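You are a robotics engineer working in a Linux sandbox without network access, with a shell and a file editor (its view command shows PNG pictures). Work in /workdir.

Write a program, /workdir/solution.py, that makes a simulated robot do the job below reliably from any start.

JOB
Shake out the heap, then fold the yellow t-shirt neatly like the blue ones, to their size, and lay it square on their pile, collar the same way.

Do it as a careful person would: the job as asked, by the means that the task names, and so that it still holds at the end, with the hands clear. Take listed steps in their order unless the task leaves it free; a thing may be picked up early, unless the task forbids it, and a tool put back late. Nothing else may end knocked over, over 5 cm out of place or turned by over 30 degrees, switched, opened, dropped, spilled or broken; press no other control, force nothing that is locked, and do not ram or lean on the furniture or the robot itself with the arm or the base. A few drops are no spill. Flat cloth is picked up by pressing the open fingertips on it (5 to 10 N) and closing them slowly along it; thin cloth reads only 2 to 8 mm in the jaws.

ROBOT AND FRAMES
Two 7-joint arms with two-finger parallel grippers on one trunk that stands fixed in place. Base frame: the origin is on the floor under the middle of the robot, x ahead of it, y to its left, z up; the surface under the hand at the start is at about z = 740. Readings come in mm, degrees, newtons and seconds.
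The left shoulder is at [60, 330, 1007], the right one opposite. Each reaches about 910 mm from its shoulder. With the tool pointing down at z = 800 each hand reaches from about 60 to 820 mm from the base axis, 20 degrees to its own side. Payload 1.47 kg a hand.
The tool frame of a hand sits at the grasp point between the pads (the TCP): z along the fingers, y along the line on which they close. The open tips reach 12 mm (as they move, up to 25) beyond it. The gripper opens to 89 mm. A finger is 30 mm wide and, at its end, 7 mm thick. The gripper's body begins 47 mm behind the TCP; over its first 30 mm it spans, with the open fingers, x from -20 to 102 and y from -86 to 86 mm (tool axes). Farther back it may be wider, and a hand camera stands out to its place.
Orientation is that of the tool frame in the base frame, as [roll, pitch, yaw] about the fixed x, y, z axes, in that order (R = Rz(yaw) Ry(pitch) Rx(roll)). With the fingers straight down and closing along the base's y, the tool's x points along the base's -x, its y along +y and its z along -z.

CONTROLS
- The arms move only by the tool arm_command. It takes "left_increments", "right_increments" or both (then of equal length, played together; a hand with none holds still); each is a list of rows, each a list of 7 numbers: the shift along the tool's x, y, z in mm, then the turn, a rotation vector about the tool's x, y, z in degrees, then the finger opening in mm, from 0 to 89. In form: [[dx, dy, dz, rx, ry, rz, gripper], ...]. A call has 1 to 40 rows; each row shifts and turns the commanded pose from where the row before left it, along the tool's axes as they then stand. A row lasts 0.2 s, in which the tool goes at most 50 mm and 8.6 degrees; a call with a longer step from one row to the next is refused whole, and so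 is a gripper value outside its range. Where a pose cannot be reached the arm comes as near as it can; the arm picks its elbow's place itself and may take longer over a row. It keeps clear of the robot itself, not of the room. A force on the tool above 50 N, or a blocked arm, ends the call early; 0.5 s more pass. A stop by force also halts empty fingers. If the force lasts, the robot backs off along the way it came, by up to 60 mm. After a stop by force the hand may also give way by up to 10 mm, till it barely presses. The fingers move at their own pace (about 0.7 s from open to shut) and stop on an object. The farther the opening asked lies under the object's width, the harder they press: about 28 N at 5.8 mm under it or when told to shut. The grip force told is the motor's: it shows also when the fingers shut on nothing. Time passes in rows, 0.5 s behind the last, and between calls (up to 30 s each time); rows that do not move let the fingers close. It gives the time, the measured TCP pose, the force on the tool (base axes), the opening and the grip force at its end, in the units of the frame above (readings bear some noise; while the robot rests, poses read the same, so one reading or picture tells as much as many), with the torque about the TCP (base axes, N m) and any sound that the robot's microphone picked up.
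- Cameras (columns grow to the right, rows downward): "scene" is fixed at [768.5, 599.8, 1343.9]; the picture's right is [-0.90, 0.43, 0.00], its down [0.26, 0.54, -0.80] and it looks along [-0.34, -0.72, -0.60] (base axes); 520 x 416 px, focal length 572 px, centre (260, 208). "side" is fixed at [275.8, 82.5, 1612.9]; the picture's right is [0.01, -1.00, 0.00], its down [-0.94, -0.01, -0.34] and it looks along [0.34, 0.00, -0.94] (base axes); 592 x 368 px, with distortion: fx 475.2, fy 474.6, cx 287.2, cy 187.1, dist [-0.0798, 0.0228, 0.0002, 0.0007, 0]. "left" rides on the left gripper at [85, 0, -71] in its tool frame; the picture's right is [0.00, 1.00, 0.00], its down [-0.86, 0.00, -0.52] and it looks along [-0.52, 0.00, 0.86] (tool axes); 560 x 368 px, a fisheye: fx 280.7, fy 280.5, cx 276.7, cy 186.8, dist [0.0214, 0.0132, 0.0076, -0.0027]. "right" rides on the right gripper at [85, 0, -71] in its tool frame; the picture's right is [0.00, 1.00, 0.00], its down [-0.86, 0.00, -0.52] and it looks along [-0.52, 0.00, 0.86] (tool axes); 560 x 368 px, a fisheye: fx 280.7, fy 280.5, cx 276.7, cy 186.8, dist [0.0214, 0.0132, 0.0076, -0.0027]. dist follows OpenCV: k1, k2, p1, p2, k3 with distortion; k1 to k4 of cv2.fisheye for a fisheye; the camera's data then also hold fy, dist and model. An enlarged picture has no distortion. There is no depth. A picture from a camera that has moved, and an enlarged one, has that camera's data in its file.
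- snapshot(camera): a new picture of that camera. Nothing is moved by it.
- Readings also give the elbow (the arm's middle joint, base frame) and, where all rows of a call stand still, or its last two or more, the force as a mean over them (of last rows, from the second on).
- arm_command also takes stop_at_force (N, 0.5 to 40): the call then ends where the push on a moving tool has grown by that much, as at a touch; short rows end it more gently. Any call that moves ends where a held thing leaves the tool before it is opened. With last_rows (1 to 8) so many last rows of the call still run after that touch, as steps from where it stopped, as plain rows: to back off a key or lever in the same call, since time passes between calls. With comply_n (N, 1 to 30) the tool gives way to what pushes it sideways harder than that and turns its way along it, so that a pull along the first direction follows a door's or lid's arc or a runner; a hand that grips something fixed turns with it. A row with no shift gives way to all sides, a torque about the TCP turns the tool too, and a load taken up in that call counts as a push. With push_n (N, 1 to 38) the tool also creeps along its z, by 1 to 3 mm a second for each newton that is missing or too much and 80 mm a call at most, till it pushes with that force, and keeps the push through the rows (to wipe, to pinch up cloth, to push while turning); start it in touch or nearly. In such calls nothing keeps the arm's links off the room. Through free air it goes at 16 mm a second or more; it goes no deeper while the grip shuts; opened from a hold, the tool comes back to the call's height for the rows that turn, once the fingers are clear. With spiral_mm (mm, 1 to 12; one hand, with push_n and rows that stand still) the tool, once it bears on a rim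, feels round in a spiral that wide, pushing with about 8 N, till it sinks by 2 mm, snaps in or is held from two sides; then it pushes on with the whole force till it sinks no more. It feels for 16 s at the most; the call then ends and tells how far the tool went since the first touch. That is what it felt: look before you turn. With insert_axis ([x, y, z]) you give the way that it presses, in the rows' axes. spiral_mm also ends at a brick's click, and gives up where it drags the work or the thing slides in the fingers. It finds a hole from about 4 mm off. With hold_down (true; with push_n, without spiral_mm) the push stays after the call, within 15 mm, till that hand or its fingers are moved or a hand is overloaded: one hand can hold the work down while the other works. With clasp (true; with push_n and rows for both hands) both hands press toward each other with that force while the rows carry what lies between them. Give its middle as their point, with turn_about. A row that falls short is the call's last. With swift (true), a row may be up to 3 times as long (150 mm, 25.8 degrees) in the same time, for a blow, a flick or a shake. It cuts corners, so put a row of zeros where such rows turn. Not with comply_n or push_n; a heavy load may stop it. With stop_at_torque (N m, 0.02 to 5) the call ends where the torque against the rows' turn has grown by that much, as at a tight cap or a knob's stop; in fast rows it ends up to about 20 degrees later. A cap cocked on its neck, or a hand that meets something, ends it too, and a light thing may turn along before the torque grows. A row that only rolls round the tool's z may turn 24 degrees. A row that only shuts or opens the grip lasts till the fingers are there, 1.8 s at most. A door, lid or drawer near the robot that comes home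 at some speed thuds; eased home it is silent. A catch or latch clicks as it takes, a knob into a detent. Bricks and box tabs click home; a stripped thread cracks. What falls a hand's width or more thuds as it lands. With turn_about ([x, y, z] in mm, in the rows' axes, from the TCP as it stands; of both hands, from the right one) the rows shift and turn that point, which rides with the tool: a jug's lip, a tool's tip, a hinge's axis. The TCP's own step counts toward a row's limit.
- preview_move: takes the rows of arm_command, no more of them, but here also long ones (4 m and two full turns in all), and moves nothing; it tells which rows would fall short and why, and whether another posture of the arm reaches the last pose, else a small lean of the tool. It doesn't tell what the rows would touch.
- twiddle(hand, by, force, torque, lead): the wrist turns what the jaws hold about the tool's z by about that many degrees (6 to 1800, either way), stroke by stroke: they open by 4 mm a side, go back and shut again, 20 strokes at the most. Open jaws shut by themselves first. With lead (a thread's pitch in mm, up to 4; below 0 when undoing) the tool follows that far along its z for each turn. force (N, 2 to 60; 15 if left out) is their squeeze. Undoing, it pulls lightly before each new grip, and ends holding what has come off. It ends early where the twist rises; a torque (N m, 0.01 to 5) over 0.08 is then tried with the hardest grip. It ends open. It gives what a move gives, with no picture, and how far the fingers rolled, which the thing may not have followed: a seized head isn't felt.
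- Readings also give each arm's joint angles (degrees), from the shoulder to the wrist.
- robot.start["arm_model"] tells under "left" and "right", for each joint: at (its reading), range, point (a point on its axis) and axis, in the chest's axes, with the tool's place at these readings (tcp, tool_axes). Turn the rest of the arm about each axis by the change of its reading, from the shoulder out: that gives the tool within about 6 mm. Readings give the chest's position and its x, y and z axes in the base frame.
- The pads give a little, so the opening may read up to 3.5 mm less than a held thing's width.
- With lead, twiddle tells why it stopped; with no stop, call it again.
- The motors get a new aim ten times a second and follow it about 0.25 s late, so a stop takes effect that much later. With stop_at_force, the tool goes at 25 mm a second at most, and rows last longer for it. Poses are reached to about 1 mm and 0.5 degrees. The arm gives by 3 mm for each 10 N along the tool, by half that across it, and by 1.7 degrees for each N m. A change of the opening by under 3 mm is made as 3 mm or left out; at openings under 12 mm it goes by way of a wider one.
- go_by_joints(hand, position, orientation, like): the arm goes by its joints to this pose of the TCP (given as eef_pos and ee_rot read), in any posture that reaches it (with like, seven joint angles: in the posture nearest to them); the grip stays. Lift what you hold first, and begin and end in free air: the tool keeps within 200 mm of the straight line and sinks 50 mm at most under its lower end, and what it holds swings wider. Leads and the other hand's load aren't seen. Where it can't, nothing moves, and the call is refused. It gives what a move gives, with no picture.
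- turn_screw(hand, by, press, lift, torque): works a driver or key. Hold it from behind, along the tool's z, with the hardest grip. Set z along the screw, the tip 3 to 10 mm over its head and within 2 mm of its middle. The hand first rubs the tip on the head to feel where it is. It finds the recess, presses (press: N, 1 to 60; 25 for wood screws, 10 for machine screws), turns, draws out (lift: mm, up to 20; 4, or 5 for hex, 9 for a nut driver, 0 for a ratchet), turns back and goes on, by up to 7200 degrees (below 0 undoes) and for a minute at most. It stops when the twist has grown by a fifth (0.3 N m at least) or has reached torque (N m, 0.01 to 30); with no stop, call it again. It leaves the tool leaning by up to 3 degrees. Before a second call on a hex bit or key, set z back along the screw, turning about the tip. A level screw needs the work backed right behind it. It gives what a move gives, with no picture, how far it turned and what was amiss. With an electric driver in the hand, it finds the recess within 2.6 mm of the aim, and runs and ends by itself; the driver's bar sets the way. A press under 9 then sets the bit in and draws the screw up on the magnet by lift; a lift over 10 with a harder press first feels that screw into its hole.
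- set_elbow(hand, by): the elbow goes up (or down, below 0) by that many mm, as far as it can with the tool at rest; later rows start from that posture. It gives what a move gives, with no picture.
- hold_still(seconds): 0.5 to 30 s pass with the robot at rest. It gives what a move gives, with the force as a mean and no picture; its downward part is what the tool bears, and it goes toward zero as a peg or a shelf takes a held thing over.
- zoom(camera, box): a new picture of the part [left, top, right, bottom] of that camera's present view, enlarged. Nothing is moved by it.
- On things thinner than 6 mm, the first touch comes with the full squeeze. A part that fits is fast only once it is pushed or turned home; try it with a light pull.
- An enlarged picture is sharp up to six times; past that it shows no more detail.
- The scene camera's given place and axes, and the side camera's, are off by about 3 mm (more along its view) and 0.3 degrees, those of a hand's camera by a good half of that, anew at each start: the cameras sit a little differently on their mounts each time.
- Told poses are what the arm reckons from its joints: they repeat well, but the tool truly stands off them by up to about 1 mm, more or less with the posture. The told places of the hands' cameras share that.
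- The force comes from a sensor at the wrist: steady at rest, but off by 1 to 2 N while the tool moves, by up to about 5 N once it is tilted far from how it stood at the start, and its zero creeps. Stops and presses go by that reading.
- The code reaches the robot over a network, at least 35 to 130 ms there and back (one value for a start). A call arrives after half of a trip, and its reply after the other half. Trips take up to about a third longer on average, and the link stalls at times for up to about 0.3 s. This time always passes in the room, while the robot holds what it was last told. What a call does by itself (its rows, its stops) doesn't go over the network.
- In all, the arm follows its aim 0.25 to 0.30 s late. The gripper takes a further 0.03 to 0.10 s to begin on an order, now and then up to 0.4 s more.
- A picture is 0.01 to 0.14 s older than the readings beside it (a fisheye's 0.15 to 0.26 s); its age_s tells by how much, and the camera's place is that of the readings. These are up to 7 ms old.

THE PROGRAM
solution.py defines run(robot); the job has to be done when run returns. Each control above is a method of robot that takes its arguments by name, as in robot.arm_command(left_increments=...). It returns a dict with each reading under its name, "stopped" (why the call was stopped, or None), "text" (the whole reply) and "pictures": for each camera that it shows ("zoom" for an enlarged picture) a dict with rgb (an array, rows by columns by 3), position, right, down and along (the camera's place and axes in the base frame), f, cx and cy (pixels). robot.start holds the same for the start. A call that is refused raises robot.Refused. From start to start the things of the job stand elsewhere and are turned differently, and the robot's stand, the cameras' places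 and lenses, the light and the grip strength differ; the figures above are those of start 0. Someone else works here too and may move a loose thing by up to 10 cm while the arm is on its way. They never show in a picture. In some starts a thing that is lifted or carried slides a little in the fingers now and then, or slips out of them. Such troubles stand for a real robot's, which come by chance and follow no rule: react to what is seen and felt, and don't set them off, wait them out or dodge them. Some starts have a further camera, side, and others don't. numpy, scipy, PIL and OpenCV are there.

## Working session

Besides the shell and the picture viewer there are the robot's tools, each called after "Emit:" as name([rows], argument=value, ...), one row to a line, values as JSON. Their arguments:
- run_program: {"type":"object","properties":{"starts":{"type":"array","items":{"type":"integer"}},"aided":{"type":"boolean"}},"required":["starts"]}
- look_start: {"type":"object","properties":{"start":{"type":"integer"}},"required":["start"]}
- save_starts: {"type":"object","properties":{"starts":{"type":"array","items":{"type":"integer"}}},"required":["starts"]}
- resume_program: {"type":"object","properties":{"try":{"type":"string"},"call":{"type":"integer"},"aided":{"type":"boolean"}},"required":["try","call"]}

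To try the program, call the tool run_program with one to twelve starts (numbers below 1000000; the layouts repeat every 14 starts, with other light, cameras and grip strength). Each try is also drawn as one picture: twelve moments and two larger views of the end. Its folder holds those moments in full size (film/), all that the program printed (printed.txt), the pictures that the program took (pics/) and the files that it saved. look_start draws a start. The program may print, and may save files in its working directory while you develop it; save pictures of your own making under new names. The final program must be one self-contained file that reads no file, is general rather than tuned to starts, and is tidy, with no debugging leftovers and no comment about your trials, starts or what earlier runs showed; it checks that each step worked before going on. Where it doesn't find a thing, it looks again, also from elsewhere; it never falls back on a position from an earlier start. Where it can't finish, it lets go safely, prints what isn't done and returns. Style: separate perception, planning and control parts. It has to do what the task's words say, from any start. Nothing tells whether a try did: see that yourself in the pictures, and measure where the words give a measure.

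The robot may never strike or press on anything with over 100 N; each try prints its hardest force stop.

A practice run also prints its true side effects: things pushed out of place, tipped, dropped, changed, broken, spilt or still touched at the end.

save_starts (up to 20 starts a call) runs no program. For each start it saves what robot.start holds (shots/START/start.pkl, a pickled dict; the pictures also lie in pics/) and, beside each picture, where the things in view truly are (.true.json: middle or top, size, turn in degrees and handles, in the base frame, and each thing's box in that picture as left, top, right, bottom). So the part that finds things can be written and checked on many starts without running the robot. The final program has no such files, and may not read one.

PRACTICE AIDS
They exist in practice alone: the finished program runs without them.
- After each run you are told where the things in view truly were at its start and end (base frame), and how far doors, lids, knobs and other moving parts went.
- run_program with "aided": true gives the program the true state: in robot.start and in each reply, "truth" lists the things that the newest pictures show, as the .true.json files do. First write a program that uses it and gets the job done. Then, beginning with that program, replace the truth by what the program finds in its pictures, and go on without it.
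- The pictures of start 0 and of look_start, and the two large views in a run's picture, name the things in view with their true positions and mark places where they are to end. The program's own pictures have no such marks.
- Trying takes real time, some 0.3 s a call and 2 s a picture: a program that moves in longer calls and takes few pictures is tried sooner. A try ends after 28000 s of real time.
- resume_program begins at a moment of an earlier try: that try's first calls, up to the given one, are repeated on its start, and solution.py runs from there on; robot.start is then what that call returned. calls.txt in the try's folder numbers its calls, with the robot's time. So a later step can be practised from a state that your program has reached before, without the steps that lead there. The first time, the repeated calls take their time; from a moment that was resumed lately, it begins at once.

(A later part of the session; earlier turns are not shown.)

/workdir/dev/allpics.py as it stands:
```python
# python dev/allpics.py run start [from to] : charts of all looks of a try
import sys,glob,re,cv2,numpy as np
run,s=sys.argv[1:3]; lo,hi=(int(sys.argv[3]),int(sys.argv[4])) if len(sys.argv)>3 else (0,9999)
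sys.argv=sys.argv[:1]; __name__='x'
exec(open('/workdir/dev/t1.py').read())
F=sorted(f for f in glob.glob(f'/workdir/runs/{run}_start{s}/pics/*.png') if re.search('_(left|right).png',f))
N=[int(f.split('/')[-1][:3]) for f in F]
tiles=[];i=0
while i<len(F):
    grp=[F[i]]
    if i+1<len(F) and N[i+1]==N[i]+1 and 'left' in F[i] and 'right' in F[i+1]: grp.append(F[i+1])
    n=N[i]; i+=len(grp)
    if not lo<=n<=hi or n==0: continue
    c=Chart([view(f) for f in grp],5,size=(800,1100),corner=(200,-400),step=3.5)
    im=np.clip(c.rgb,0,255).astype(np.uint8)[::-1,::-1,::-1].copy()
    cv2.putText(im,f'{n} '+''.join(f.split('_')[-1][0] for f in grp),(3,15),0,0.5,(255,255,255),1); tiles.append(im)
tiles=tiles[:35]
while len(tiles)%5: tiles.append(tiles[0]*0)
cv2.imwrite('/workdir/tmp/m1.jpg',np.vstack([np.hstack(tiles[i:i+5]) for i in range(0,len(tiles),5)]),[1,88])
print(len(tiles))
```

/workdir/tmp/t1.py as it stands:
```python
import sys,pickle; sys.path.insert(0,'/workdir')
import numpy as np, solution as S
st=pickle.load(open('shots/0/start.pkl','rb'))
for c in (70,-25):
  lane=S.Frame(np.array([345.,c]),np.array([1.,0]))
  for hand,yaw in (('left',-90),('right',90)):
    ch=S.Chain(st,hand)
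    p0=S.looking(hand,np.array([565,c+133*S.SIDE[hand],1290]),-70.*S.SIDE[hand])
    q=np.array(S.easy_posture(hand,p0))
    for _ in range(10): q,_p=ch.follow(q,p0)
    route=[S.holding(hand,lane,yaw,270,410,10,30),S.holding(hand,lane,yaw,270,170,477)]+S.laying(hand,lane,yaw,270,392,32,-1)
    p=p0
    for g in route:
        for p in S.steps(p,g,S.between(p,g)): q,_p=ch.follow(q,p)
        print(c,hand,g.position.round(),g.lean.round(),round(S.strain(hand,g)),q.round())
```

View /workdir/tmp/m2.jpg

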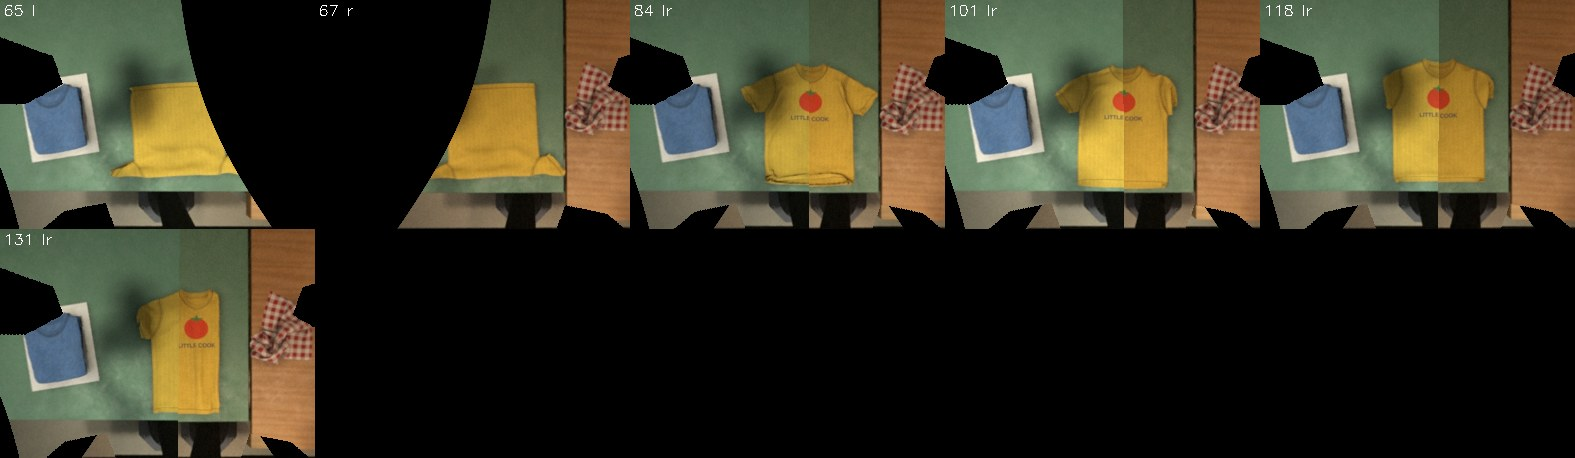

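```bash
cd /workdir; sed -n 560,1100p solution.py
```

```text
        for goal in goals:
            for pose in steps(pose, goal, between(pose, goal, 70.0, 20.0)):
                angles, points = self.follow(angles, pose)
                room = min(room, np.min(angles - self.limits[0]), np.min(self.limits[1] - angles))
            shapes.append(balls(self.hand, goal, points[[5, 3]]))
        return room, np.array(shapes)


def easy_posture(hand, pose):
    """Joint angles with the elbow up, from which the arm can reach out in any direction."""
    return [30.0, 5.0, -15.0, 90.0, 0.0, 80.0, float(SIDE[hand] * (pose.yaw - bearing(hand, pose.position)))]


def reaching(hand, tip, yaw, lean=(0.0, 0.0), grip=0.0):
    """The pose with the fingertips there, leaning as much farther from the shoulder as reaching takes."""
    outward, tried = toward(bearing(hand, tip)), []
    for extra in range(0, 75, 3):
        tilt = lean + extra * outward
        tried.append(Pose(tip - TIP * fingers(tilt), yaw, tilt, grip))
        if np.linalg.norm(wrist(hand, tried[-1])) <= REACH:
            return tried[-1]
    return min(tried, key=lambda pose: np.linalg.norm(wrist(hand, pose)))


def standing(hand, point, height, yaw, opening, least_tilt=0):
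    """The pose with both open fingertips at this height, leaning about their closing line as far as reaching takes."""
    camera_up = toward(yaw) @ toward(bearing(hand, point)) > 0
    for tilt in range(least_tilt, 46 if camera_up else 21, 2):
        lean = (tilt if camera_up else -tilt) * toward(yaw)
        tip = above(point, height + FINGER_WIDTH / 2 * np.sin(np.radians(tilt)))
        pose = Pose(tip - finger_length(opening) * fingers(lean), yaw, lean, opening)
        if np.linalg.norm(wrist(hand, pose)) <= REACH:
            break
    return pose


def displaced(pose, offset):
    return pose._replace(position=pose.position + offset)


def raised(pose, height):
    return displaced(pose, [0, 0, height])


def looking(hand, camera, yaw):
    """The pose in which the hand's camera, at that place, has a clear view of what lies under it."""
    lean = 17 * toward(yaw)
    axes = orientation(yaw, lean)
    return reaching(hand, camera + axes @ ([0, 0, TIP] - HAND_BALLS[3, :3]), yaw, lean, OPEN)


def parked(hand):
    return reaching(hand, np.array([330.0, 480 * SIDE[hand], 1100]), -40.0 * SIDE[hand], grip=OPEN)


# ---------------------------------------------------------------------------------------------
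# Planning: pinches and the ways that the hands go with them
# ---------------------------------------------------------------------------------------------

# The fingers meet at `point`. With sweep 1 the finger that `closing` points to stays put, and the other comes to it.
# A slant (degrees) raises that finger, for thick cloth.
Grasp = namedtuple("Grasp", "point closing opening sweep thickness cost slant", defaults=[0.0])
# hover, touch, shut: the poses of the pinch; route: the poses that follow it
Plan = namedtuple("Plan", "cost grasp hover touch shut route")


def tip_grasps(tip):
    return [Grasp(tip.point + 22 * tip.inward, across(tip.inward), 64.0, 0.0, 6.0, 0.0)]


def edge_grasps(edge, inward, depth):
    """Pinches that sweep an edge, with all its layers, against the finger that stands on the cloth."""
    return [Grasp(edge + depth * inward, toward(heading(inward) + angle), depth + 12, 1.0, 3.0,
                  0.5 * abs(angle) + 0.03 * angle ** 2) for angle in (0, 15, -15, 30, -30, 50, -50)]


def ridge_grasps(point, outward, thickness):
    """Pinches that raise a ridge through the point, and leave the cloth on its inner side in place."""
    return [Grasp(point - 20 * outward, toward(heading(-outward) + angle), 40.0, 1.0, thickness, 0.1 * angle ** 2)
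            for angle in (0, 12, -12, 24, -24)]


def fold_grasps(packet):
    """Pinches that scoop up the middle of a folded shirt's fold."""
    up = packet.frame.up
    return [Grasp(packet.end(-1) + 30 * up, up, 42.0, 1.0, 4.0, slant, slant) for slant in range(12, 40, 3)]


def closing_shift(grasp):
    """How the hand moves while its fingers close, so that the lower fingertip stays on the table."""
    drop = max(0.0, grasp.opening / 2 * np.sin(np.radians(grasp.slant)) - grasp.thickness / 2)
    return np.append(grasp.sweep * grasp.opening / 2 * grasp.closing, -drop)


def pinch_plans(hand, grasps):
    """The ways for one hand to make one of these pinches."""
    for grasp in grasps:
        for side in (90, -90):
            yaw = easy_yaw(hand, grasp.point, heading(grasp.closing) + side)
            for tilt in (0, 10, -10, 20, -20, 30, 40):
                lean = tilt * toward(yaw) + grasp.slant * grasp.closing
                corner = FINGER_WIDTH / 2 * np.sin(np.radians(tilt))
                tip = above(grasp.point + 0.6 * corner * toward(yaw), grasp.thickness + abs(corner))
                shut = Pose(tip - TIP * fingers(lean), yaw, lean, 0.0)
                start = tip - closing_shift(grasp)
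                touch = Pose(start - (finger_length(grasp.opening) + 2) * fingers(lean), yaw, lean, grasp.opening)
                hover = displaced(touch, -60 * fingers(lean))
                effort = max(strain(hand, pose) for pose in (hover, touch, shut))
                yield Plan(grasp.cost + 0.4 * abs(tilt) + 0.015 * tilt ** 2 + effort, grasp, hover, touch, shut, [])


def with_routes(hand, grasps, routes, keep=40):
    """Pinch plans, cheapest first, each completed by the (cost, poses) that routes(hand, plan) offers."""
    plans = sorted(pinch_plans(hand, grasps), key=lambda plan: plan.cost)[:keep]
    plans = [plan._replace(cost=plan.cost + cost + max((strain(hand, pose) for pose in poses), default=0), route=poses)
             for plan in plans if plan.cost < plans[0].cost + 120 for cost, poses in routes(hand, plan)]
    return sorted(plans, key=lambda plan: plan.cost)


def poses_of(plan):
    return [plan.hover, plan.touch, plan.shut, *plan.route]


def best_plans(options, foresee, margin=15.0):
    """(cost, {hand: plan}) for the cheapest plans that the joints can follow and that keep the arms apart."""
    costs = [np.array([plan.cost for plan in plans]) for plans in options.values()]
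    shapes = [np.array([[balls(hand, pose) for pose in poses_of(plan)] for plan in plans], np.float32)
              for hand, plans in options.items()]
    crowding, checked = {}, set()
    while True:
        totals = costs[0] if len(costs) == 1 else costs[0][:, None] + costs[1]
        for row, extra in crowding.items():
            totals[row] += extra
        best = np.unravel_index(np.argmin(totals), totals.shape)
        if len(best) == 2 and best[0] not in crowding:
            crowding[best[0]] = 4 * np.maximum(0, margin - clearance(shapes[0][best[0]], shapes[1]))
        elif len(checked) > 60 or checked >= set(enumerate(best)):
            return float(totals[best]), {hand: options[hand][k] for hand, k in zip(options, best)}
        else:
            for (which, k), hand in zip(enumerate(best), options):
                if (which, k) not in checked:
                    checked.add((which, k))
                    room, shapes[which][k] = foresee(hand, poses_of(options[hand][k]))
                    costs[which][k] += min(400, 10 * max(0, 14 - room))
                    crowding.pop(best[0], None)


def one_handed(hand, grasps, routes, foresee):
    return best_plans({hand: with_routes(hand, grasps, routes)}, foresee)[1]


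def two_handed(one, other, routes, foresee):
    """The best plans for taking both sets of grasps, whichever hand takes which.

    routes(left's point, right's point) gives the function that offers the ways on from there.
    """
    results = []
    for left, right in ((one, other), (other, one)):
        if left[0].point[1] > right[0].point[1] - 130:
            ways = routes(left[0].point, right[0].point)
            options = {"left": with_routes("left", left, ways), "right": with_routes("right", right, ways)}
            results.append(best_plans(options, foresee))
    return min(results, key=lambda result: result[0])[1]


def letting_go(hand, pose, away):
    """Poses that open the fingers and draw them off the cloth in the direction `away`."""
    tip = pose.position + TIP * fingers(pose.lean)
    return [pose._replace(grip=RELEASE),
            reaching(hand, tip + np.append(30 * away, 16), pose.yaw, pose.lean, RELEASE),
            reaching(hand, tip + np.append(38 * away, 80), pose.yaw, pose.lean / 2, RELEASE)]


def side_tuck(beyond):
    """(outward, height, share of the lean) that lift a fold line till its flap hangs free, and lay it on the flap."""
    return [(-52, 68, 0.0), (-138, 150, 0.0), (-85, 80, 0.6), (beyond / 3 - 35, 34, 0.9), (beyond, 14, 1.0)]


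# The same for the lower half, which stays on the table so that its flaps cannot spring open.
HALF_TUCK = [(-47, 63, 0.0), (-135, 150, 0.0), (-46, 140, 0.3), (25, 102, 0.6), (70, 49, 0.9), (90, 22, 1.0)]


def tuck_routes(outward, stations, tension):
    """Routes along a tuck's stations, on which each hand draws outward along the fold by `tension`.

    The fingers lean so that the flap points under the cloth; the less they can, the farther they trail it at the end.
    """
    def for_points(left, right):
        def routes(hand, plan):
            apart = SIDE[hand] * unit(left - right)
            sideways = plan.shut.lean - (plan.shut.lean @ outward) * outward
            for tilt, dodge in ((32, 0), (32, 16), (20, 0), (20, 16), (8, 0), (8, 16), (0, 0)):
                last = (max(stations[-1][0], 4 + 0.4 * (32 - tilt)), *stations[-1][1:])
                poses = []
                for along, rise, share in [*stations[:-1], last]:
                    point = plan.grasp.point + along * outward + (2 + tension * (1 - share)) * apart
                    lean = sideways - share * (tilt * outward + dodge * apart)
                    poses.append(reaching(hand, above(point, rise), plan.shut.yaw, lean))
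                yield 0.7 * (32 + poses[-1].lean @ outward) + 0.3 * dodge, poses + letting_go(hand, poses[-1], outward)
        return routes
    return for_points


def holding(hand, lane, yaw, span, along, height, tilt=0.0):
    """One hand's pose when both hold the cloth stretched across the lane."""
    return reaching(hand, above(lane.world([SIDE[hand] * span / 2, along]), height), yaw, tilt * lane.up)


def fling(hang, end):
    """(along, height, tilt, rows) of a swing that throws hanging cloth out, lands it there and trails it back."""
    far = end + hang + 41
    return [(far - 275, hang + 60, 8, None), (far, hang + 70, 8, 4), (far - 5, hang + 70, 8, 1),
            (far - 45, hang - 90, 8, 2), (end + 215, 140, 12, 7), (end + 85, 50, 18, 5),
            (end, 14, min(24, 10 + 0.4 * end), 4)]


def draw_on(hang, end):
    """The same for lowering the cloth before the table's edge and drawing it onto the table."""
    return [(60, hang + 60, 0, None), (-55, hang + 60, 0, 5), (-55, hang - 70, 0, 4), (60, hang - 170, 0, 5),
            (end - 190, 120, 0, 5), (end - 80, 50, -8, 5), (end, 14, -16, 4)]


def laying(hand, lane, yaw, span, stations):
    poses = [holding(hand, lane, yaw, span, *station[:3]) for station in stations]
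    return poses + letting_go(hand, poses[-1], np.sign(stations[-1][0] - stations[-2][0]) * lane.up)


def spread_routes(lane, stations):
    """Routes that lift cloth by two points till it hangs free over the lane, then lay it down."""
    def for_points(left, right):
        span, turn = np.linalg.norm(left - right), wrap(heading(across(lane.up)) - heading(left - right))

        def routes(hand, plan):
            yaw = plan.shut.yaw + turn
            along, height = stations[0][:2]
            halfway = Frame(((left + right) / 2 + lane.world([0, along])) / 2, toward(heading(lane.up) - turn / 2))
            for share in (1.0, 0.5):
                leaning = [(*station[:2], share * station[2]) for station in stations]
                yield 0.3 * abs(turn) + 25 * (1 - share), [
                    reaching(hand, above(plan.grasp.point, 110), plan.shut.yaw, plan.shut.lean),
                    holding(hand, halfway, yaw - turn / 2, span, 0, height / 2 + 60),
                    *laying(hand, lane, yaw, span, leaning)]
        return routes
    return for_points


def lift_routes(hand, plan):
    return [(0.3 * abs(plan.shut.yaw + 70 * SIDE[hand]), [reaching(hand, above(plan.grasp.point, 150), plan.shut.yaw)])]


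# ---------------------------------------------------------------------------------------------
# Planning: the steps of the job
# ---------------------------------------------------------------------------------------------

HEM_FLAP = 71.0  # a narrower flap springs open
STAGE_GAP = 42.0  # room for a finger between the board and the folded shirt behind it
STAGE_REACH = 775.0  # the farthest from its shoulder that a hand presses the folded shirt


def choose_lane(near_edge, right_edge, board):
    """The frame of the strip of table in which the shirt is spread: as nearly ahead as the room allows."""
    room = PATTERN["cuff"][0] + 7
    y = max(right_edge + room, min(0.0, board.corners()[:, 1].min() - room))
    return Frame(np.array([near_edge + 23, y]), np.array([1.0, 0.0]))


def next_hold(match, done, slack):
    """After the holds in `done`: "shake", "shoulders" or "hem", or None if the shirt lies flat, front up."""
    last = done[-1]
    shoulders = [match.agreement((side * 110, shoulder_line(110)), 40) for side in (1, -1)]
    hem, sides = (min(match.agreement((side * HALF_WIDTH, v), 60, 15 + slack) for side in (1, -1)) for v in (0, 170))
    smooth = hem > 0.4 and sides > 0.8 and match.creased() < 1700 + 200 * slack
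    upper = min(shoulders) > 0.8 and match.agreement((0, 410), 75) > 0.7
    if last == "hem" and smooth and upper and match.chart.print_up(match.mask):
        return None
    if "shake" not in done[-7:] or done[-2:] == ["other", "other"]:
        return "shake"
    if last == "shoulders":
        return "hem" if match.area > 95000 else "shake"
    if last == "hem" and match.merit > 0.3:
        return "hem" if smooth and done[-2:] != ["hem", "hem"] else "shoulders"
    if match.area > 85000 and hem >= 0.5 and match.merit > 0.2:
        return "hem"
    return "shoulders" if match.merit > 0.3 and min(shoulders) >= 0.5 else "shake"


def shake_plan(chart, mask, lane, done):
    """(a place that the first corner is to lie far from, whether one hand-over will do) for a shake-out.

    The far end of cloth that was thrown or trailed out is a free corner. After throws, the two ways take turns.
    """
    thrown = done[-1:] == ["shake"] and done.count("shake") % 2 == 1
    far_end = thrown or done[-1:] == ["other"]
    return lane.world([0, -1000]) if far_end else chart.xy[mask].mean(axis=0), thrown


def spread_plan(match, hold, lane, foresee):
    """(plans, stations, where the collar will point) for spreading the shirt, held by its shoulders or its hem."""
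    frame = match.frame
    if hold == "shoulders":
        depth, inward, collar = 30.0, -frame.up, lane.up
        edges = [match.edge_at((side * 120, shoulder_line(120))) for side in (1, -1)]
        hang = shoulder_line(120) - depth
        stations = draw_on(hang, hang + 25)
    else:
        depth, inward, hang = 24.0, frame.up, LENGTH - 24.0
        edges = [match.nearest(match.hem_corner(side) + 25 * frame.direction((-side, 0))) for side in (1, -1)]
        flung = match.chart.print_up(match.mask) == (frame.up @ lane.up > 0)  # which way brings the front on top
        stations, collar = (fling(hang, depth + 10), lane.up) if flung else (draw_on(hang, hang + 15), -lane.up)
    grasps = [edge_grasps(edge, inward, depth) for edge in edges]
    return two_handed(*grasps, spread_routes(lane, stations), foresee), stations, collar


def side_plan(match, side, at, beyond, foresee):
    """Plans that tuck a side under. At the hem, the fold runs inward till the flap is wide enough to stay put."""
    frame, outward = match.frame, match.frame.direction((side, 0))
    inner = np.clip(match.half_width(side, 40) - HEM_FLAP, at - 21, at - 3)
    hem = frame.local(match.nearest(frame.world((side * inner, 0))))[1]
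    points = frame.world([(side * inner, hem + 22), (side * (at - 4), shoulder_line(at) - 24)])
    grasps = [ridge_grasps(point, outward, 4.0) for point in points]
    return two_handed(*grasps, tuck_routes(outward, side_tuck(beyond), 4.0), foresee)


def half_plan(strip, model, foresee):
    points = strip.world([(side * (model.width / 2 - 22), LENGTH - model.length - 2) for side in (1, -1)])
    grasps = [ridge_grasps(point, -strip.up, 8.0) for point in points]
    return two_handed(*grasps, tuck_routes(-strip.up, HALF_TUCK, 0.0), foresee)


def stage_of(pile, packet):
    """Where the folded shirt waits to be drawn onto the pile: in line with it, behind its collar's end."""
    frame = pile.top.frame
    return frame.shifted((0, frame.local(pile.board.corners())[:, 1].max() + STAGE_GAP + packet.length / 2))


def pull_needed(hand, board, frames, near_edge):
    """How far the board has to come along its axis, staying on the table, for these frames behind it to be in reach."""
    way, places = -board.frame.up, np.array([frame.origin for frame in frames])
    for pull in range(0, 400, 5):
        pulled = places + pull * way
        distances = np.linalg.norm(pulled - SHOULDER[hand][:2], axis=1)
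        fits = distances[-1] <= STAGE_REACH and distances.max() <= STAGE_REACH + 20 and pulled[-1, 0] > near_edge + 120
        cramped = np.linalg.norm(board.end(-1) + pull * way - SHOULDER[hand][:2]) < 315
        if fits or cramped or (board.corners() + pull * way)[:, 0].min() < near_edge + 15:
            return float(pull)
    return 0.0


def board_goal(home, pile):
    """Where the board is to go: to its old place, less half of what the top shirt has slid on it since."""
    was, now = (each.board.frame.local(each.top.frame.origin)[1] for each in (home, pile))
    return home.board.frame.world((0, (was - now) / 2))


def shove_poses(hand, board, distance):
    """(hover, set down, pushed, backed off): the sides of the open fingers push a board along its axis."""
    sign = np.sign(distance)
    way, edge = sign * board.frame.up, board.end(-sign)
    camera_ahead = way @ toward(bearing(hand, edge)) > 0
    yaw = easy_yaw(hand, edge, heading(way if camera_ahead else -way))
    lead = 6.0 if camera_ahead else FINGER_WIDTH / 2  # from the fingertips' middle to where they touch
    down, pushed, clear = (standing(hand, edge + along * way, 3.0, yaw, 70.0, 18 * camera_ahead)
                           for along in (-27, abs(distance) - lead, abs(distance) - 27))
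    return raised(down, 95), down, pushed, raised(clear, 10)


def way_to_stage(pile, packet):
    """The frames through which the folded shirt is slid round the board; it is first turned where there is room."""
    frame, stage = pile.top.frame, stage_of(pile, packet)
    u, v = frame.local(packet.frame.origin)
    side, behind = np.sign(u), frame.local(stage.origin)[1]
    beside = (side * frame.local(pile.board.corners())[:, 0]).max() + 14
    if v > behind - 45:
        return [stage]
    room = beside + np.hypot(packet.width, packet.length) / 2
    if abs(packet.frame.turn_to(frame)) > (45 if abs(u) > room else 12):
        return [frame.shifted((side * max(abs(u), room), v))]
    return [frame.shifted((side * (beside + packet.width / 2), behind - 30)), stage]


def slide_poses(hand, start, frames, height, foresee):
    """The poses in which the open fingers, pressed on the middle of a folded shirt, take it through the frames."""
    turns = np.cumsum([a.turn_to(b) for a, b in zip([start, *frames], frames)])
    stops = [(start.origin, 0.0), *zip((frame.origin for frame in frames), turns)]
    parts = stops[:1] + [(a + share * (b - a), s + share * (t - s))
                         for (a, s), (b, t) in zip(stops, stops[1:]) for share in (0.5, 1)]

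    def cost(poses):
        effort = max(strain(hand, pose) + np.linalg.norm(pose.lean) for pose in poses)
        return effort + 0.1 * max(abs(pose.yaw - bearing(hand, pose.position)) for pose in poses)

    def joint_cost(poses):
        return 10 * max(0, 14 - foresee(hand, [raised(poses[0], 70), *poses])[0])
    ways = sorted(([standing(hand, point, height, yaw + turn, 80.0) for point, turn in parts]
                   for yaw in bearing(hand, start.origin) + np.arange(-140, 141, 10)), key=cost)
    return min(ways[:6], key=lambda poses: cost(poses) + joint_cost(poses))


def staged(pile, packet):
    u, v = stage_of(pile, packet).local(packet.frame.origin)
    return abs(u) < 22 and -10 < v < 25 and abs(packet.frame.turn_to(pile.top.frame)) < 9


def stack_routes(packet, top, height):
    """Routes that draw a folded shirt by its fold over the pile's collar end and lay the fold down at the other."""
    frame, turn = top.frame, packet.frame.turn_to(top.frame)
    end = 21 - packet.length / 2
    stations = [(top.length / 2, 62), (30, 62), (end + 45, 46), (end, 38), (end, 24)]

    def routes(hand, plan):
        point, yaw = plan.grasp.point, plan.shut.yaw
        for tilt in (20, 10, 0):
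            poses = [reaching(hand, above(point, 50), yaw, plan.shut.lean),
                     reaching(hand, above(point - 12 * frame.up, height + 38), yaw + turn, tilt * frame.up)]
            poses += [reaching(hand, above(frame.world((0, v)), height + rise), yaw + turn, tilt * frame.up)
                      for v, rise in stations]
            yield 20 - tilt, poses + letting_go(hand, poses[-1], -frame.up)
    return routes


def pat_poses(hand, top, height):
    """The poses in which the shut fingers press the folds of the shirt on the pile, along its sides and its end."""
    side, end = top.width / 2 - 20, top.length / 2 - 24
    rim = [(side, v) for v in np.linspace(0.7 * end, -end, 4)] + [(side / 3, -end)]
    points = top.frame.world(rim + [(-u, v) for u, v in rim[::-1]])
    yaw = easy_yaw(hand, top.frame.origin, heading(top.frame.up))
    return [reaching(hand, above(point, height + 11), yaw) for point in points]


# ---------------------------------------------------------------------------------------------
# Control
# ---------------------------------------------------------------------------------------------

class Arms:
    """Moves of both hands, given as poses in the base frame."""

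    def __init__(self, robot):
        self.robot = robot
        self.reading = robot.start
        self.chains = {hand: Chain(robot.start, hand) for hand in HANDS}
        self.grip = {hand: OPEN for hand in HANDS}
        self.aim = {}  # the poses last asked for, which the readings lag behind

    def axes(self, hand):
        return Rotation.from_euler("xyz", self.reading[hand + "_ee_rot"], degrees=True).as_matrix()

    def position(self, hand):
        return np.array(self.reading[hand + "_eef_pos"], float)

    def tip(self, hand):
        return self.position(hand) + TIP * self.axes(hand)[:, 2]

    def force(self, hand):
        return np.array(self.reading[hand + "_wrist_force"], float)

    def gap(self, hand):
        return self.reading[hand + "_finger_gap"]

    def pose(self, hand):
        if hand in self.aim:
            return self.aim[hand]
        axes, position = self.axes(hand), self.position(hand)
        lean = unit(axes[:2, 2]) * np.degrees(np.arccos(np.clip(-axes[2, 2], -1, 1)))
        yaw = heading((orientation(0, lean) * [1, -1, -1]).T @ axes[:, 0])
        by_wrist = bearing(hand, position) + SIDE[hand] * self.reading[hand + "_joint angles"][6]
        return Pose(position, by_wrist + wrap(yaw - by_wrist), lean, self.grip[hand])

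    def foresee(self, hand, goals):
        return self.chains[hand].foresee(np.array(self.reading[hand + "_joint angles"], float), self.pose(hand), goals)

    def path(self, legs, step=48.0, turn=8.3):
        """Both hands' poses, row by row, through the legs; a leg reads {hand: pose}, and may give its "rows"."""
        rows = {hand: [self.pose(hand)] for hand in HANDS}
        for leg in legs:
            ends = {hand: (rows[hand][-1], leg.get(hand, rows[hand][-1])) for hand in HANDS}
            count = max(leg.get("rows") or 1, *(between(*end, step, turn) for end in ends.values()))
            for hand, end in ends.items():
                rows[hand] += steps(*end, count)
        return rows

    def move(self, legs, step=48.0, turn=8.3, **options):
        """Goes through the legs; raises Setback if the hands would meet, or if one is stopped or falls short."""
        rows = self.path(legs, step, turn)
        left, right = (np.array([hand_balls(pose) for pose in rows[hand]]) for hand in HANDS)
        if clearance(left, right) < min(-7, clearance(left[:1], right[:1]) - 2):
            raise Setback("the hands would meet")
        rows = {hand: poses for hand, poses in rows.items() if any(hand in leg for leg in legs)}
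        increments = {}
        for hand, poses in rows.items():
            axes = [orientation(pose.yaw, pose.lean) for pose in poses]
            increments[hand] = [[*map(float, axes[i].T @ (poses[i + 1].position - poses[i].position)),
                                 *map(float, Rotation.from_matrix(axes[i].T @ axes[i + 1]).as_rotvec(degrees=True)),
                                 float(poses[i + 1].grip)] for i in range(len(poses) - 1)]
        for first in range(0, len(next(iter(increments.values()))), 40):
            part = {hand: increments[hand][first:first + 40] for hand in increments}
            try:
                self.reading = self.robot.arm_command(**{hand + "_increments": part[hand] for hand in part}, **options)
            except self.robot.Refused as refusal:
                self.aim = {}
                raise Setback(f"a move was refused: {refusal}") from refusal
            self.grip.update({hand: part[hand][-1][6] for hand in part})
            if self.reading["stopped"]:
                break
        self.aim = {}
        miss = max(np.linalg.norm(poses[-1].position - self.position(hand)) for hand, poses in rows.items())
        if self.reading["stopped"] or miss > 22:
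            raise Setback(self.reading["stopped"] or "a hand fell short")
        if "push_n" not in options and "out of reach" not in self.reading["text"]:
            self.aim = {hand: poses[-1] for hand, poses in rows.items()}

    def follow(self, routes, rows=(), **options):
        """Moves along {hand: poses}, the hands in step; `rows` gives the least number of rows to each pose."""
        legs = [dict(zip(routes, poses)) for poses in zip(*routes.values())]
        for leg, count in zip(legs, rows):
            leg["rows"] = count
        self.move(legs, **options)

    def travel(self, goals, settle=False):
        """A quick move through free air: both hands at once, or in turn where they would meet."""
        ways = [[goals]]
        for hand in goals:
            rest = {other: pose for other, pose in goals.items() if other != hand}
            ways += [[{hand: goals[hand]}, rest], [{hand: parked(hand)}, rest, {hand: goals[hand]}]]

        def rank(legs):
            rows = self.path(legs, 110.0, 20.0)
            gap = clearance(*(np.array([balls(hand, pose) for pose in rows[hand][1:]]) for hand in HANDS))
            return len(rows["left"]) + max(0, 25 - gap)
        self.move([leg for leg in min(ways, key=rank) if leg] + [{}] * settle, 110.0, 20.0, swift=True)

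    def withdraw(self, goals):
        """Takes empty hands up to these poses, and brings the arms back to an easy posture."""
        waiting = sorted(goals, key=lambda hand: -self.position(hand)[0])
        for hand in waiting * 2:
            goal = goals[hand]
            if hand in waiting:
                turn = Rotation.from_matrix(orientation(goal.yaw, goal.lean)).as_euler("xyz", degrees=True)
                try:
                    self.reading = self.robot.go_by_joints(hand=hand, position=goal.position.tolist(),
                                                           orientation=turn.tolist(), like=easy_posture(hand, goal))
                    self.aim = {}
```

```bash
cd /workdir; sed -n 1100,1630p solution.py | head -c 29500
```

```text
                    self.aim = {}
                    waiting.remove(hand)
                except self.robot.Refused:
                    continue
        self.travel(goals, settle=True)

    def feel(self, hand, goal):
        """Goes slowly toward a pose; tells whether the hand touched something on its way."""
        try:
            self.move([{hand: goal}], stop_at_force=5)
        except Setback:
            if not self.reading["stopped"]:
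                raise
        return bool(self.reading["stopped"])

    def descend(self, plans):
        """From the plans' hovering poses to their touching poses, the last part slowly."""
        self.follow({hand: [displaced(plan.touch, rise * unit(plan.hover.position - plan.touch.position))
                            for rise in (22, 8, 0)] for hand, plan in plans.items()})

    def pinch(self, plans):
        """Presses the open fingertips on the cloth and closes them along it."""
        self.travel({hand: plan.hover for hand, plan in plans.items()})
        self.descend(plans)
        self.close({hand: plan.grasp for hand, plan in plans.items()})

    def close(self, grasps):
        routes = {}
        for hand, grasp in grasps.items():
            pose = self.pose(hand)
            routes[hand] = [displaced(pose, share * closing_shift(grasp))._replace(grip=(1 - share) * grasp.opening)
                            for share in np.linspace(0, 1, 8)]
        self.follow(routes, push_n=7)
        self.check_hold(grasps)

    def check_hold(self, hands):
        for hand in hands:
            if self.gap(hand) < EMPTY:
                raise Setback(f"the {hand} hand holds no cloth")

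    def gripper_parts(self, hand):
        """Corner points of boxes round the fingers and the palm, which hide part of the hand's picture."""
        half = self.gap(hand) / 2
        boxes = [((-18, 18), (s * (half - 3), s * (half + 16)), (-40, 27 - half / 3.6)) for s in (1, -1)]
        boxes += [((-20, 20), (s * (half - 12), s * 95), (-70, -22)) for s in (1, -1)]
        boxes += [((-25, 25), (-70, 70), (-75, -48))]
        return [self.position(hand) + np.array(np.meshgrid(*box)).reshape(3, -1).T @ self.axes(hand).T for box in boxes]

    def view(self, hand):
        return View(self.robot.snapshot(camera=hand)["pictures"][hand], self.gripper_parts(hand))

    def survey(self, y):
        """A chart of the table from both hands' cameras, held to either side of y."""
        self.withdraw({hand: looking(hand, above((565, y + 133 * SIDE[hand]), 550), -70.0 * SIDE[hand])
                       for hand in HANDS})
        return Chart([self.view(hand) for hand in HANDS])

    def look_down(self, hand, place, height=430.0):
        yaw = bearing(hand, place)
        self.withdraw({hand: looking(hand, above(place + 20 * toward(yaw), height), yaw)})
        return self.view(hand)


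# ---------------------------------------------------------------------------------------------
# Control: the handling of cloth
# ---------------------------------------------------------------------------------------------

def pinch_tip(arms, hand, chart, mask, away_from, sharpness):
    """Pinches a sharp corner of the cloth that lies far from a place; returns the hand, which is chosen if None."""
    found = tips(chart, mask) if mask is not None else []
    if not found:
        raise Setback("no corner of the shirt shows")
    tip = max(found, key=lambda tip: np.linalg.norm(tip.point - away_from) - sharpness * tip.bluntness)
    if hand is None:
        hand = "left" if tip.point[1] > away_from[1] else "right"
        arms.travel({OTHER[hand]: parked(OTHER[hand])})
    plan = one_handed(hand, tip_grasps(tip), lift_routes, arms.foresee)[hand]
    arms.pinch({hand: plan._replace(hover=raised(plan.hover, 50))})
    return hand


def hand_over(arms, hand, lane):
    """Lets the cloth hang from this hand, trails it over the lane, and pinches its tail with the other."""
    side, tip, yaw = SIDE[hand], arms.tip(hand), arms.pose(hand).yaw
    top = above(lane.world([-side * 260, 115]), 485)
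    arms.follow({hand: [reaching(hand, tip + [0, 0, 150], yaw),
                        reaching(hand, above((tip + top)[:2] / 2, 455), -70.0 * side),
                        reaching(hand, top, -70.0 * side),
                        reaching(hand, above(lane.world([side * 270, 120]), 85), -70.0 * side)]})
    arms.check_hold([hand])
    other = OTHER[hand]
    arms.withdraw({other: looking(other, above(lane.world([-side * 130, 125]), 490), 80.0 * side)})
    chart = Chart([arms.view(other)])
    return pinch_tip(arms, other, chart, chart.shirt(), arms.position(hand)[:2], 150)


def stretch(arms, lane, yaws, station, span, step, most, force):
    """Draws the hands apart till the cloth between them is just taut; returns their span."""
    def tension(span):
        arms.move([{hand: holding(hand, lane, yaws[hand], span, *station[:3]) for hand in HANDS}])
        arms.check_hold(HANDS)
        return (arms.force("right") - arms.force("left"))[:2] @ across(lane.up) / 2
    slack, gain = tension(span), 0.0
    while span < most and gain < force:
        span += step if gain < force / 3 else step / 2
        gain = tension(span) - slack
    return span - min(30, 9 * max(0, gain - force))


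def shake(arms, lane):
    swings = [{hand: displaced(arms.pose(hand), np.append(along * lane.up, rise)) for hand in HANDS}
              for along, rise in ((22, -10), (-55, 25), (60, -25), (-55, 25), (22, -10), (0, 0))]
    arms.move(swings + [{"rows": 2}], 148.0, 25.0, swift=True)
    arms.check_hold(HANDS)


def lay(arms, routes, stations):
    """From the first station on: swings the cloth down onto the table and lets it go."""
    rows = [station[3] for station in stations[1:]]
    arms.follow({hand: routes[hand][1:-3] for hand in HANDS}, rows, step=148.0, turn=25.0, swift=True)
    arms.check_hold(HANDS)
    arms.follow({hand: routes[hand][-3:] for hand in HANDS})


def shake_out(arms, lane, chart, mask, away_from, once):
    """Works along the cloth to two of its far corners, shakes it by them and throws it out on the lane."""
    first = pinch_tip(arms, None, chart, mask, away_from, 250)
    second = hand_over(arms, first, lane)
    if not once:
        arms.move([{first: arms.pose(first)._replace(grip=OPEN)}])
        arms.travel({first: parked(first)})
        hand_over(arms, second, lane)
    line = arms.tip("left") - arms.tip("right")
    yaws = {hand: arms.pose(hand).yaw + wrap(heading(across(lane.up)) - heading(line)) for hand in HANDS}
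    stations = fling(325, 70)
    arms.move([{hand: reaching(hand, arms.tip(hand) + [0, 0, 140], arms.pose(hand).yaw) for hand in HANDS}])
    span = stretch(arms, lane, yaws, stations[0], np.linalg.norm(line) - 30, 50, 640, 1.5)
    routes = {hand: laying(hand, lane, yaws[hand], span, stations) for hand in HANDS}
    arms.follow({hand: routes[hand][:1] for hand in HANDS})
    shake(arms, lane)
    lay(arms, routes, stations)


def spread(arms, lane, plans, stations, force):
    """Lifts the shirt by one of its ends, draws that end taut and lays the shirt down flat."""
    arms.pinch(plans)
    arms.follow({hand: plans[hand].route[:3] for hand in HANDS})
    yaws = {hand: plans[hand].route[2].yaw for hand in HANDS}
    span = np.linalg.norm(plans["left"].grasp.point - plans["right"].grasp.point)
    wider = stretch(arms, lane, yaws, stations[0], span - 5, 22, span + 45, force) - span
    routes = {hand: [displaced(pose, np.append(SIDE[hand] * wider / 2 * across(lane.up), 0))
                     for pose in plans[hand].route[2:]] for hand in HANDS}
    arms.follow({hand: routes[hand][:1] for hand in HANDS})
    lay(arms, routes, stations)


def tuck(arms, plans):
    arms.pinch(plans)
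    for part in (slice(0, 2), slice(2, -3), slice(-3, None)):
        arms.check_hold(plans)
        arms.follow({hand: plans[hand].route[part] for hand in HANDS}, step=30.0)


def feel_height(arms, hand, place):
    """How high above the table the shut fingers touch something at this place."""
    pose = standing(hand, place, 0.0, bearing(hand, place), 0.0)
    arms.travel({hand: raised(pose, 110)}, settle=True)
    arms.feel(hand, pose)
    height = arms.position(hand)[2] - pose.position[2]
    arms.move([{hand: raised(pose, height + 80)}])
    return height


def slide(arms, hand, poses):
    """Presses the open fingers on what lies under the first pose, and takes it along through the others."""
    arms.travel({hand: raised(poses[0], 70)})
    arms.follow({hand: [raised(poses[0], rise) for rise in (24, 9, 1)]})
    arms.move([{hand: arms.pose(hand), "rows": 4}], push_n=6)
    sunk = arms.position(hand)[2] - poses[0].position[2]
    arms.follow({hand: [raised(pose, sunk) for pose in poses[1:]]}, step=25.0, turn=6.0, push_n=6)
    opened = arms.pose(hand)._replace(grip=OPEN)
    arms.follow({hand: [raised(opened, 6), raised(opened, 80)]})


def pat(arms, hand, poses):
    """Presses the fingertips down into each of these poses in turn."""
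    arms.travel({hand: raised(poses[0], 90)})
    pats = [raised(pose, rise) for pose in poses for rise in (48, 0, 0, 48)]
    arms.follow({hand: pats}, rows=[2, 2, 1, 2] * len(poses))
    arms.move([{hand: raised(poses[-1], 110)}])


def shove(arms, hand, hover, down, pushed, clear):
    """Sets the fingers down beside a board and pushes it; gives up if they come down on something."""
    arms.travel({hand: hover}, settle=True)
    touched = arms.feel(hand, down)
    rise = arms.position(hand)[2] - down.position[2] + 1.5 if touched else 0.0
    if rise > 4.5:
        arms.move([{hand: hover}])
        return
    contact = displaced(down, 24 * unit(pushed.position - down.position))
    arms.follow({hand: [raised(contact, rise), raised(pushed, rise)]}, rows=[3], step=14.0)
    arms.follow({hand: [clear, raised(clear, 110)]})


def fetch(arms, hand, place, lane):
    """Picks the shirt up by its middle, at whatever height it lies, and heaps it on the lane."""
    yaw, opening = bearing(hand, place), 70.0
    down = standing(hand, place, 0.0, yaw, opening)
    arms.travel({hand: raised(down, 150)}, settle=True)
    arms.feel(hand, down)
    arms.close({hand: Grasp(place, across(toward(yaw)), opening, 0.0, 0.0, 0.0)})
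    goal = lane.world([0, 200])
    arms.follow({hand: [reaching(hand, tip, yaw) for tip in (above(place, 430), above(goal, 430), above(goal, 90))]})
    arms.check_hold([hand])
    opened = arms.pose(hand)._replace(grip=OPEN)
    arms.follow({hand: [opened, raised(opened, 150)]}, rows=[3])


def open_and_lift(arms, hands):
    opened = {hand: arms.pose(hand)._replace(grip=max(40.0, arms.grip[hand])) for hand in hands}
    arms.move([{**opened, "rows": 3},
               {hand: raised(pose, max(0, TABLE_Z + 180 - pose.position[2])) for hand, pose in opened.items()}])


def lower_onto_lane(arms, lane):
    """Carries cloth that hangs in the hands to the lane, and trails it out there."""
    tips = {hand: arms.tip(hand) for hand in HANDS if arms.grip[hand] == 0 and arms.tip(hand)[2] > TABLE_Z + 60}
    if all(arms.gap(hand) < EMPTY for hand in tips):
        return
    for hand in set(HANDS) - set(tips):
        open_and_lift(arms, [hand])
        arms.travel({hand: parked(hand)})
    middle = np.mean(list(tips.values()), axis=0)[:2]
    top = max(400, *(tip[2] - TABLE_Z for tip in tips.values()))
    stations = [(middle, top), *((lane.world([0, v]), height) for v, height in ((280, top), (280, 200), (110, 70)))]
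    arms.follow({hand: [reaching(hand, above(tip[:2] + place - middle, height), arms.pose(hand).yaw)
                        for place, height in stations] for hand, tip in tips.items()})


def let_go(arms, lane):
    """Sets down whatever the hands hold, opens them and lifts them clear."""
    for step, argument in ((lower_onto_lane, lane), (open_and_lift, HANDS)):
        for _ in range(2):
            try:
                step(arms, argument)
                break
            except Setback as trouble:
                print(f"setback while letting go: {trouble}")


# ---------------------------------------------------------------------------------------------
# The job
# ---------------------------------------------------------------------------------------------

LAST_RESTART = 1400.0  # seconds after which a fold is no longer undone for a better one
TIME_LIMIT = 1850.0


class Job:
    """The steps in their order; each looks first, and checks what came of it."""

    def __init__(self, arms):
        self.arms = arms
        self.slack = 0.0  # by so many mm the checks relax as folds fail
        self.holds = []  # how the shirt has been held so far
        self.home = None  # the pile as it stood before the robot first moved it
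        self.away = False  # whether the board has yet to be put back
        self.pile, self.height = None, 50.0  # the pile's height is a guess till it is felt
        chart, blue = self.search(Chart.blue, 100.0, "the pile")
        place = chart.xy[blue].mean(axis=0)
        self.hand = "left" if place[1] > 0 else "right"  # the hand on the pile's side
        self.near_edge, right_edge = chart.table_corner()
        self.measure_pile(place)
        self.lane = choose_lane(self.near_edge, right_edge, self.pile.board)

    def may_restart(self):
        return self.arms.reading["t"] < LAST_RESTART

    def attempt(self, action, *arguments):
        """Does a move; if that fails, the hands let go, and the next look tells how things stand."""
        try:
            action(self.arms, *arguments)
            return True
        except Setback as trouble:
            print(f"setback: {trouble}")
            let_go(self.arms, self.lane)
            return False

    # Looking

    def search(self, find, y, name):
        """(chart, mask) of a thing, which is looked for from several places."""
        for offset in (0, 220, -150):
            chart = self.arms.survey(y + offset)
            mask = find(chart)
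            if mask is not None:
                return chart, mask
        raise Setback(f"{name} is nowhere to be seen")

    def find_shirt(self):
        return self.search(Chart.shirt, self.lane.origin[1], "the yellow shirt")

    def look_at_pile(self, place):
        """Finds the pile and its board, from straight above them."""
        for _ in range(4):
            view = self.arms.look_down(self.hand, place)
            pile = pile_in(view, self.height, self.near_edge)
            if pile is None:
                chart, blue = self.search(Chart.blue, place[1] / 2, "the pile")
                place = chart.xy[blue].mean(axis=0)
            elif np.linalg.norm(pile.top.frame.origin - place) > 45:
                place = pile.top.frame.origin
            else:
                self.pile = pile
                return
        raise Setback("the pile does not show clearly")

    def measure_pile(self, place):
        """Feels how high the pile is, so that its picture can be read to scale."""
        self.look_at_pile(place)
        for _ in range(3):
            place = self.pile.top.frame.origin
            self.height = feel_height(self.arms, self.hand, place)
            self.look_at_pile(place)
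            if self.height > BOARD_HEIGHT + 10 and np.linalg.norm(self.pile.top.frame.origin - place) < 45:
                return
        raise Setback("the pile is not to be felt")

    def look_at_packet(self, frame, slack, height=0.0):
        """(box, flaws, view) of the folded shirt that lies near this frame, at this height."""
        view = self.arms.look_down(self.hand, frame.origin, 430.0 + height)
        chart = Chart([view], height + 14)
        mask = chart.shirt()
        if mask is None:
            raise Setback("the folded shirt is not where it should be")
        packet = box_of(chart, mask, frame.up)
        return packet, flaws(chart, mask, packet, self.pile.top, slack), view

    def neat_packet(self, frame, slack):
        packet, found, _ = self.look_at_packet(frame, slack)
        if found and self.may_restart():
            raise Setback("the shirt is not neat: " + ", ".join(found))
        return packet

    # Shaking out and folding

    def bring_to_lane(self, place):
        hand = "left" if place[1] > 0 else "right"
        self.arms.travel({OTHER[hand]: parked(OTHER[hand])})
        chart = Chart([self.arms.look_down(hand, place)], 30.0)
        mask = chart.shirt()
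        self.attempt(fetch, hand, place if mask is None else chart.heart(mask), self.lane)
        self.holds.append("other")

    def lay_flat(self):
        """Shakes the shirt out and spreads it till it lies smooth, front up; returns its match."""
        collar = None
        while self.arms.reading["t"] < TIME_LIMIT:
            chart, mask = self.find_shirt()
            u, v = self.lane.local(chart.heart(mask))
            if abs(u) > 230 or v > 400:
                self.bring_to_lane(chart.heart(mask))
                continue
            if self.away:
                self.put_board_back()
                continue
            match = Match(chart, mask, pattern_of(), about=collar)
            hold = next_hold(match, self.holds, self.slack) if "shake" in self.holds else "shake"
            if hold is None:
                self.holds.append("other")
                return match
            if hold == "shake":
                way = shake_plan(chart, mask, self.lane, self.holds)
                collar, done = None, self.attempt(shake_out, self.lane, chart, mask, *way)
            else:
                plans, stations, collar = spread_plan(match, hold, self.lane, self.arms.foresee)
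                done = self.attempt(spread, self.lane, plans, stations, 0.9 if hold == "hem" else 0.6)
            self.holds.append(hold if done else "other")
            collar = collar if done else None
        raise Setback("the shirt does not come to lie flat")

    def fold_sides(self, match):
        """Tucks both sides under; the first fold takes the shirt along so that the second is before the robot."""
        at, folded = self.pile.top.width / 2, []
        offsets = {side: abs(match.frame.world((side * at, LENGTH / 2))[1]) for side in (1, -1)}
        first = min(offsets, key=offsets.get)
        for side, beyond in ((first, np.clip(offsets[-first] - 95, 32, 70)), (-first, 4.0)):
            folded.append(side)
            for _ in range(2):
                self.attempt(tuck, side_plan(match, side, at, beyond, self.arms.foresee))
                chart, mask = self.find_shirt()
                after = Match(chart, mask, pattern_of(folded, at), match.frame.shifted((side * beyond, 0)))
                if after.merit > 0.45 and max(after.stray(done, at) for done in folded) < 15 + self.slack:
                    break
                before, match = match, Match(chart, mask, match.pattern, match.frame)
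                if match.merit < before.merit - 0.1:
                    raise Setback("a side's fold came out crooked")
            else:
                raise Setback("a side does not fold")
            match = after
        return match

    def fold_in_half(self, strip):
        """Tucks the lower half under; returns the folded shirt's box."""
        for _ in range(2):
            frame = strip.centred()
            self.attempt(tuck, half_plan(frame, self.pile.top, self.arms.foresee))
            chart, mask = self.find_shirt()
            packet = box_of(chart, mask, frame.up)
            if packet.length < 0.9 * LENGTH:
                return packet
            strip = Match(chart, mask, strip.pattern, strip.frame)
        raise Setback("the lower half does not fold")

    # Stacking

    def note_home(self):
        """Notes, before the pile is moved, where it belongs."""
        self.home, self.away = self.home or self.pile, True

    def bring_to_stage(self, packet):
        """Slides the folded shirt behind the pile, which is pulled nearer if need be."""
        arms, hand, place = self.arms, self.hand, self.pile.top.frame.origin
        arms.travel({OTHER[hand]: parked(OTHER[hand])})
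        packet = self.neat_packet(packet.frame, self.slack)
        for _ in range(9):
            self.look_at_pile(place)
            if staged(self.pile, packet):
                return packet
            way = way_to_stage(self.pile, packet)
            pull = pull_needed(hand, self.pile.board, way, self.near_edge) if len(way) > 1 else 0.0
            if pull > 15:
                self.note_home()
                self.attempt(shove, hand, *shove_poses(hand, self.pile.board, -pull))
                place = self.pile.top.frame.world((0, -pull))
            else:
                self.attempt(slide, hand, slide_poses(hand, packet.frame, way, 11.0, arms.foresee))
                packet, place = self.neat_packet(way[-1], self.slack + 4), self.pile.top.frame.origin
        raise Setback("the folded shirt does not come behind the pile")

    def pinch_fold(self, packet):
        """Takes hold of the folded shirt behind the pile; returns the route onto the pile."""
        for _ in range(3):
            packet = self.bring_to_stage(packet)
            routes = stack_routes(packet, self.pile.top, self.height)
            plans = one_handed(self.hand, fold_grasps(packet), routes, self.arms.foresee)
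            if self.attempt(Arms.pinch, plans):
                return plans[self.hand].route
        raise Setback("the folded shirt cannot be pinched")

    def draw_onto_pile(self, route):
        """Draws the shirt onto the pile; where the pile's top shirt comes along, the shirt follows it."""
        arms, hand, top = self.arms, self.hand, self.pile.top
        self.note_home()
        arms.follow({hand: route[:5]}, step=35.0)
        arms.move([{hand: route[4]}])
        arms.check_hold([hand])
        chart = Chart([arms.view(hand)], self.height - 8)
        end = near_end(chart, top)
        slid = 0.0 if end is None else float(np.clip(end + top.length / 2, -60, 15))
        route = [displaced(pose, np.append(slid * top.frame.up, 0)) for pose in route[5:]]
        arms.follow({hand: route[:-3]}, step=25.0)
        arms.follow({hand: route[-3:]}, step=30.0)
        self.pile = self.pile._replace(top=top._replace(frame=top.frame.shifted((0, slid))))

    def put_board_back(self):
        """Pushes the board along its axis till the pile stands where it stood."""
        goal, board = board_goal(self.home, self.pile), self.pile.board
        for _ in range(4):
            chart = Chart([self.arms.look_down(self.hand, board.frame.origin)], BOARD_HEIGHT)
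            mask = chart.board(board.frame.origin, self.near_edge)
            board = board if mask is None else box_of(chart, mask, board.frame.up)
            miss = board.frame.local(goal)[1]
            if abs(miss) < 14:
                self.away = False
                break
            self.attempt(shove, self.hand, *shove_poses(self.hand, board, miss))
            board = board._replace(frame=board.frame.shifted((0, miss)))
        top, turn = self.pile.top, self.pile.board.frame.turn_to(board.frame)
        place = board.frame.world(self.pile.board.frame.local(top.frame.origin))
        self.pile = Pile(top._replace(frame=Frame(place, toward(heading(top.frame.up) + turn))), board)
        if self.away:
            raise Setback("the board does not go back to its place")

    def check_stack(self):
        top = self.pile.top
        packet, found, view = self.look_at_packet(top.frame, 10.0, self.height)
        shows = uncovered(Chart([view], self.height - 10), packet)
        if shows > 14 or misfit(packet, top) > 23 or abs(packet.frame.turn_to(top.frame)) > 9:
            found.append("it does not lie square on the pile")
        if found:
            raise Setback("the shirt is not neat: " + ", ".join(found))

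    # The whole

    def fold_and_stack(self):
        packet = self.fold_in_half(self.fold_sides(self.lay_flat()))
        self.draw_onto_pile(self.pinch_fold(packet))
        self.attempt(pat, self.hand, pat_poses(self.hand, self.pile.top, self.height))
        self.put_board_back()
        self.check_stack()

    def do(self):
        """Folds and stacks the shirt, beginning anew after a setback; raises the last one if time runs out."""
        while True:
            try:
                return self.fold_and_stack()
            except Setback as trouble:
                print(f"setback: {trouble}")
                let_go(self.arms, self.lane)
                self.slack = min(self.slack + 1.5, 6.0)
                if not self.may_restart():
                    if self.away:
                        self.put_board_back()
                    raise


def run(robot):
    arms = Arms(robot)
    try:
        Job(arms).do()
        print("The yellow t-shirt lies folded on the pile.")
    except (Setback, robot.Refused) as trouble:
        print(f"Not done: the yellow t-shirt does not lie neatly folded on the pile ({trouble}).")
    try:
        arms.travel({hand: parked(hand) for hand in HANDS})
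    except Setback as trouble:
        print(f"the hands did not reach their rest: {trouble}")
```

```bash
cd /workdir; python dev/allpics.py 028 236 140 520; cp tmp/m1.jpg tmp/m2.jpg
```

```text
35
```

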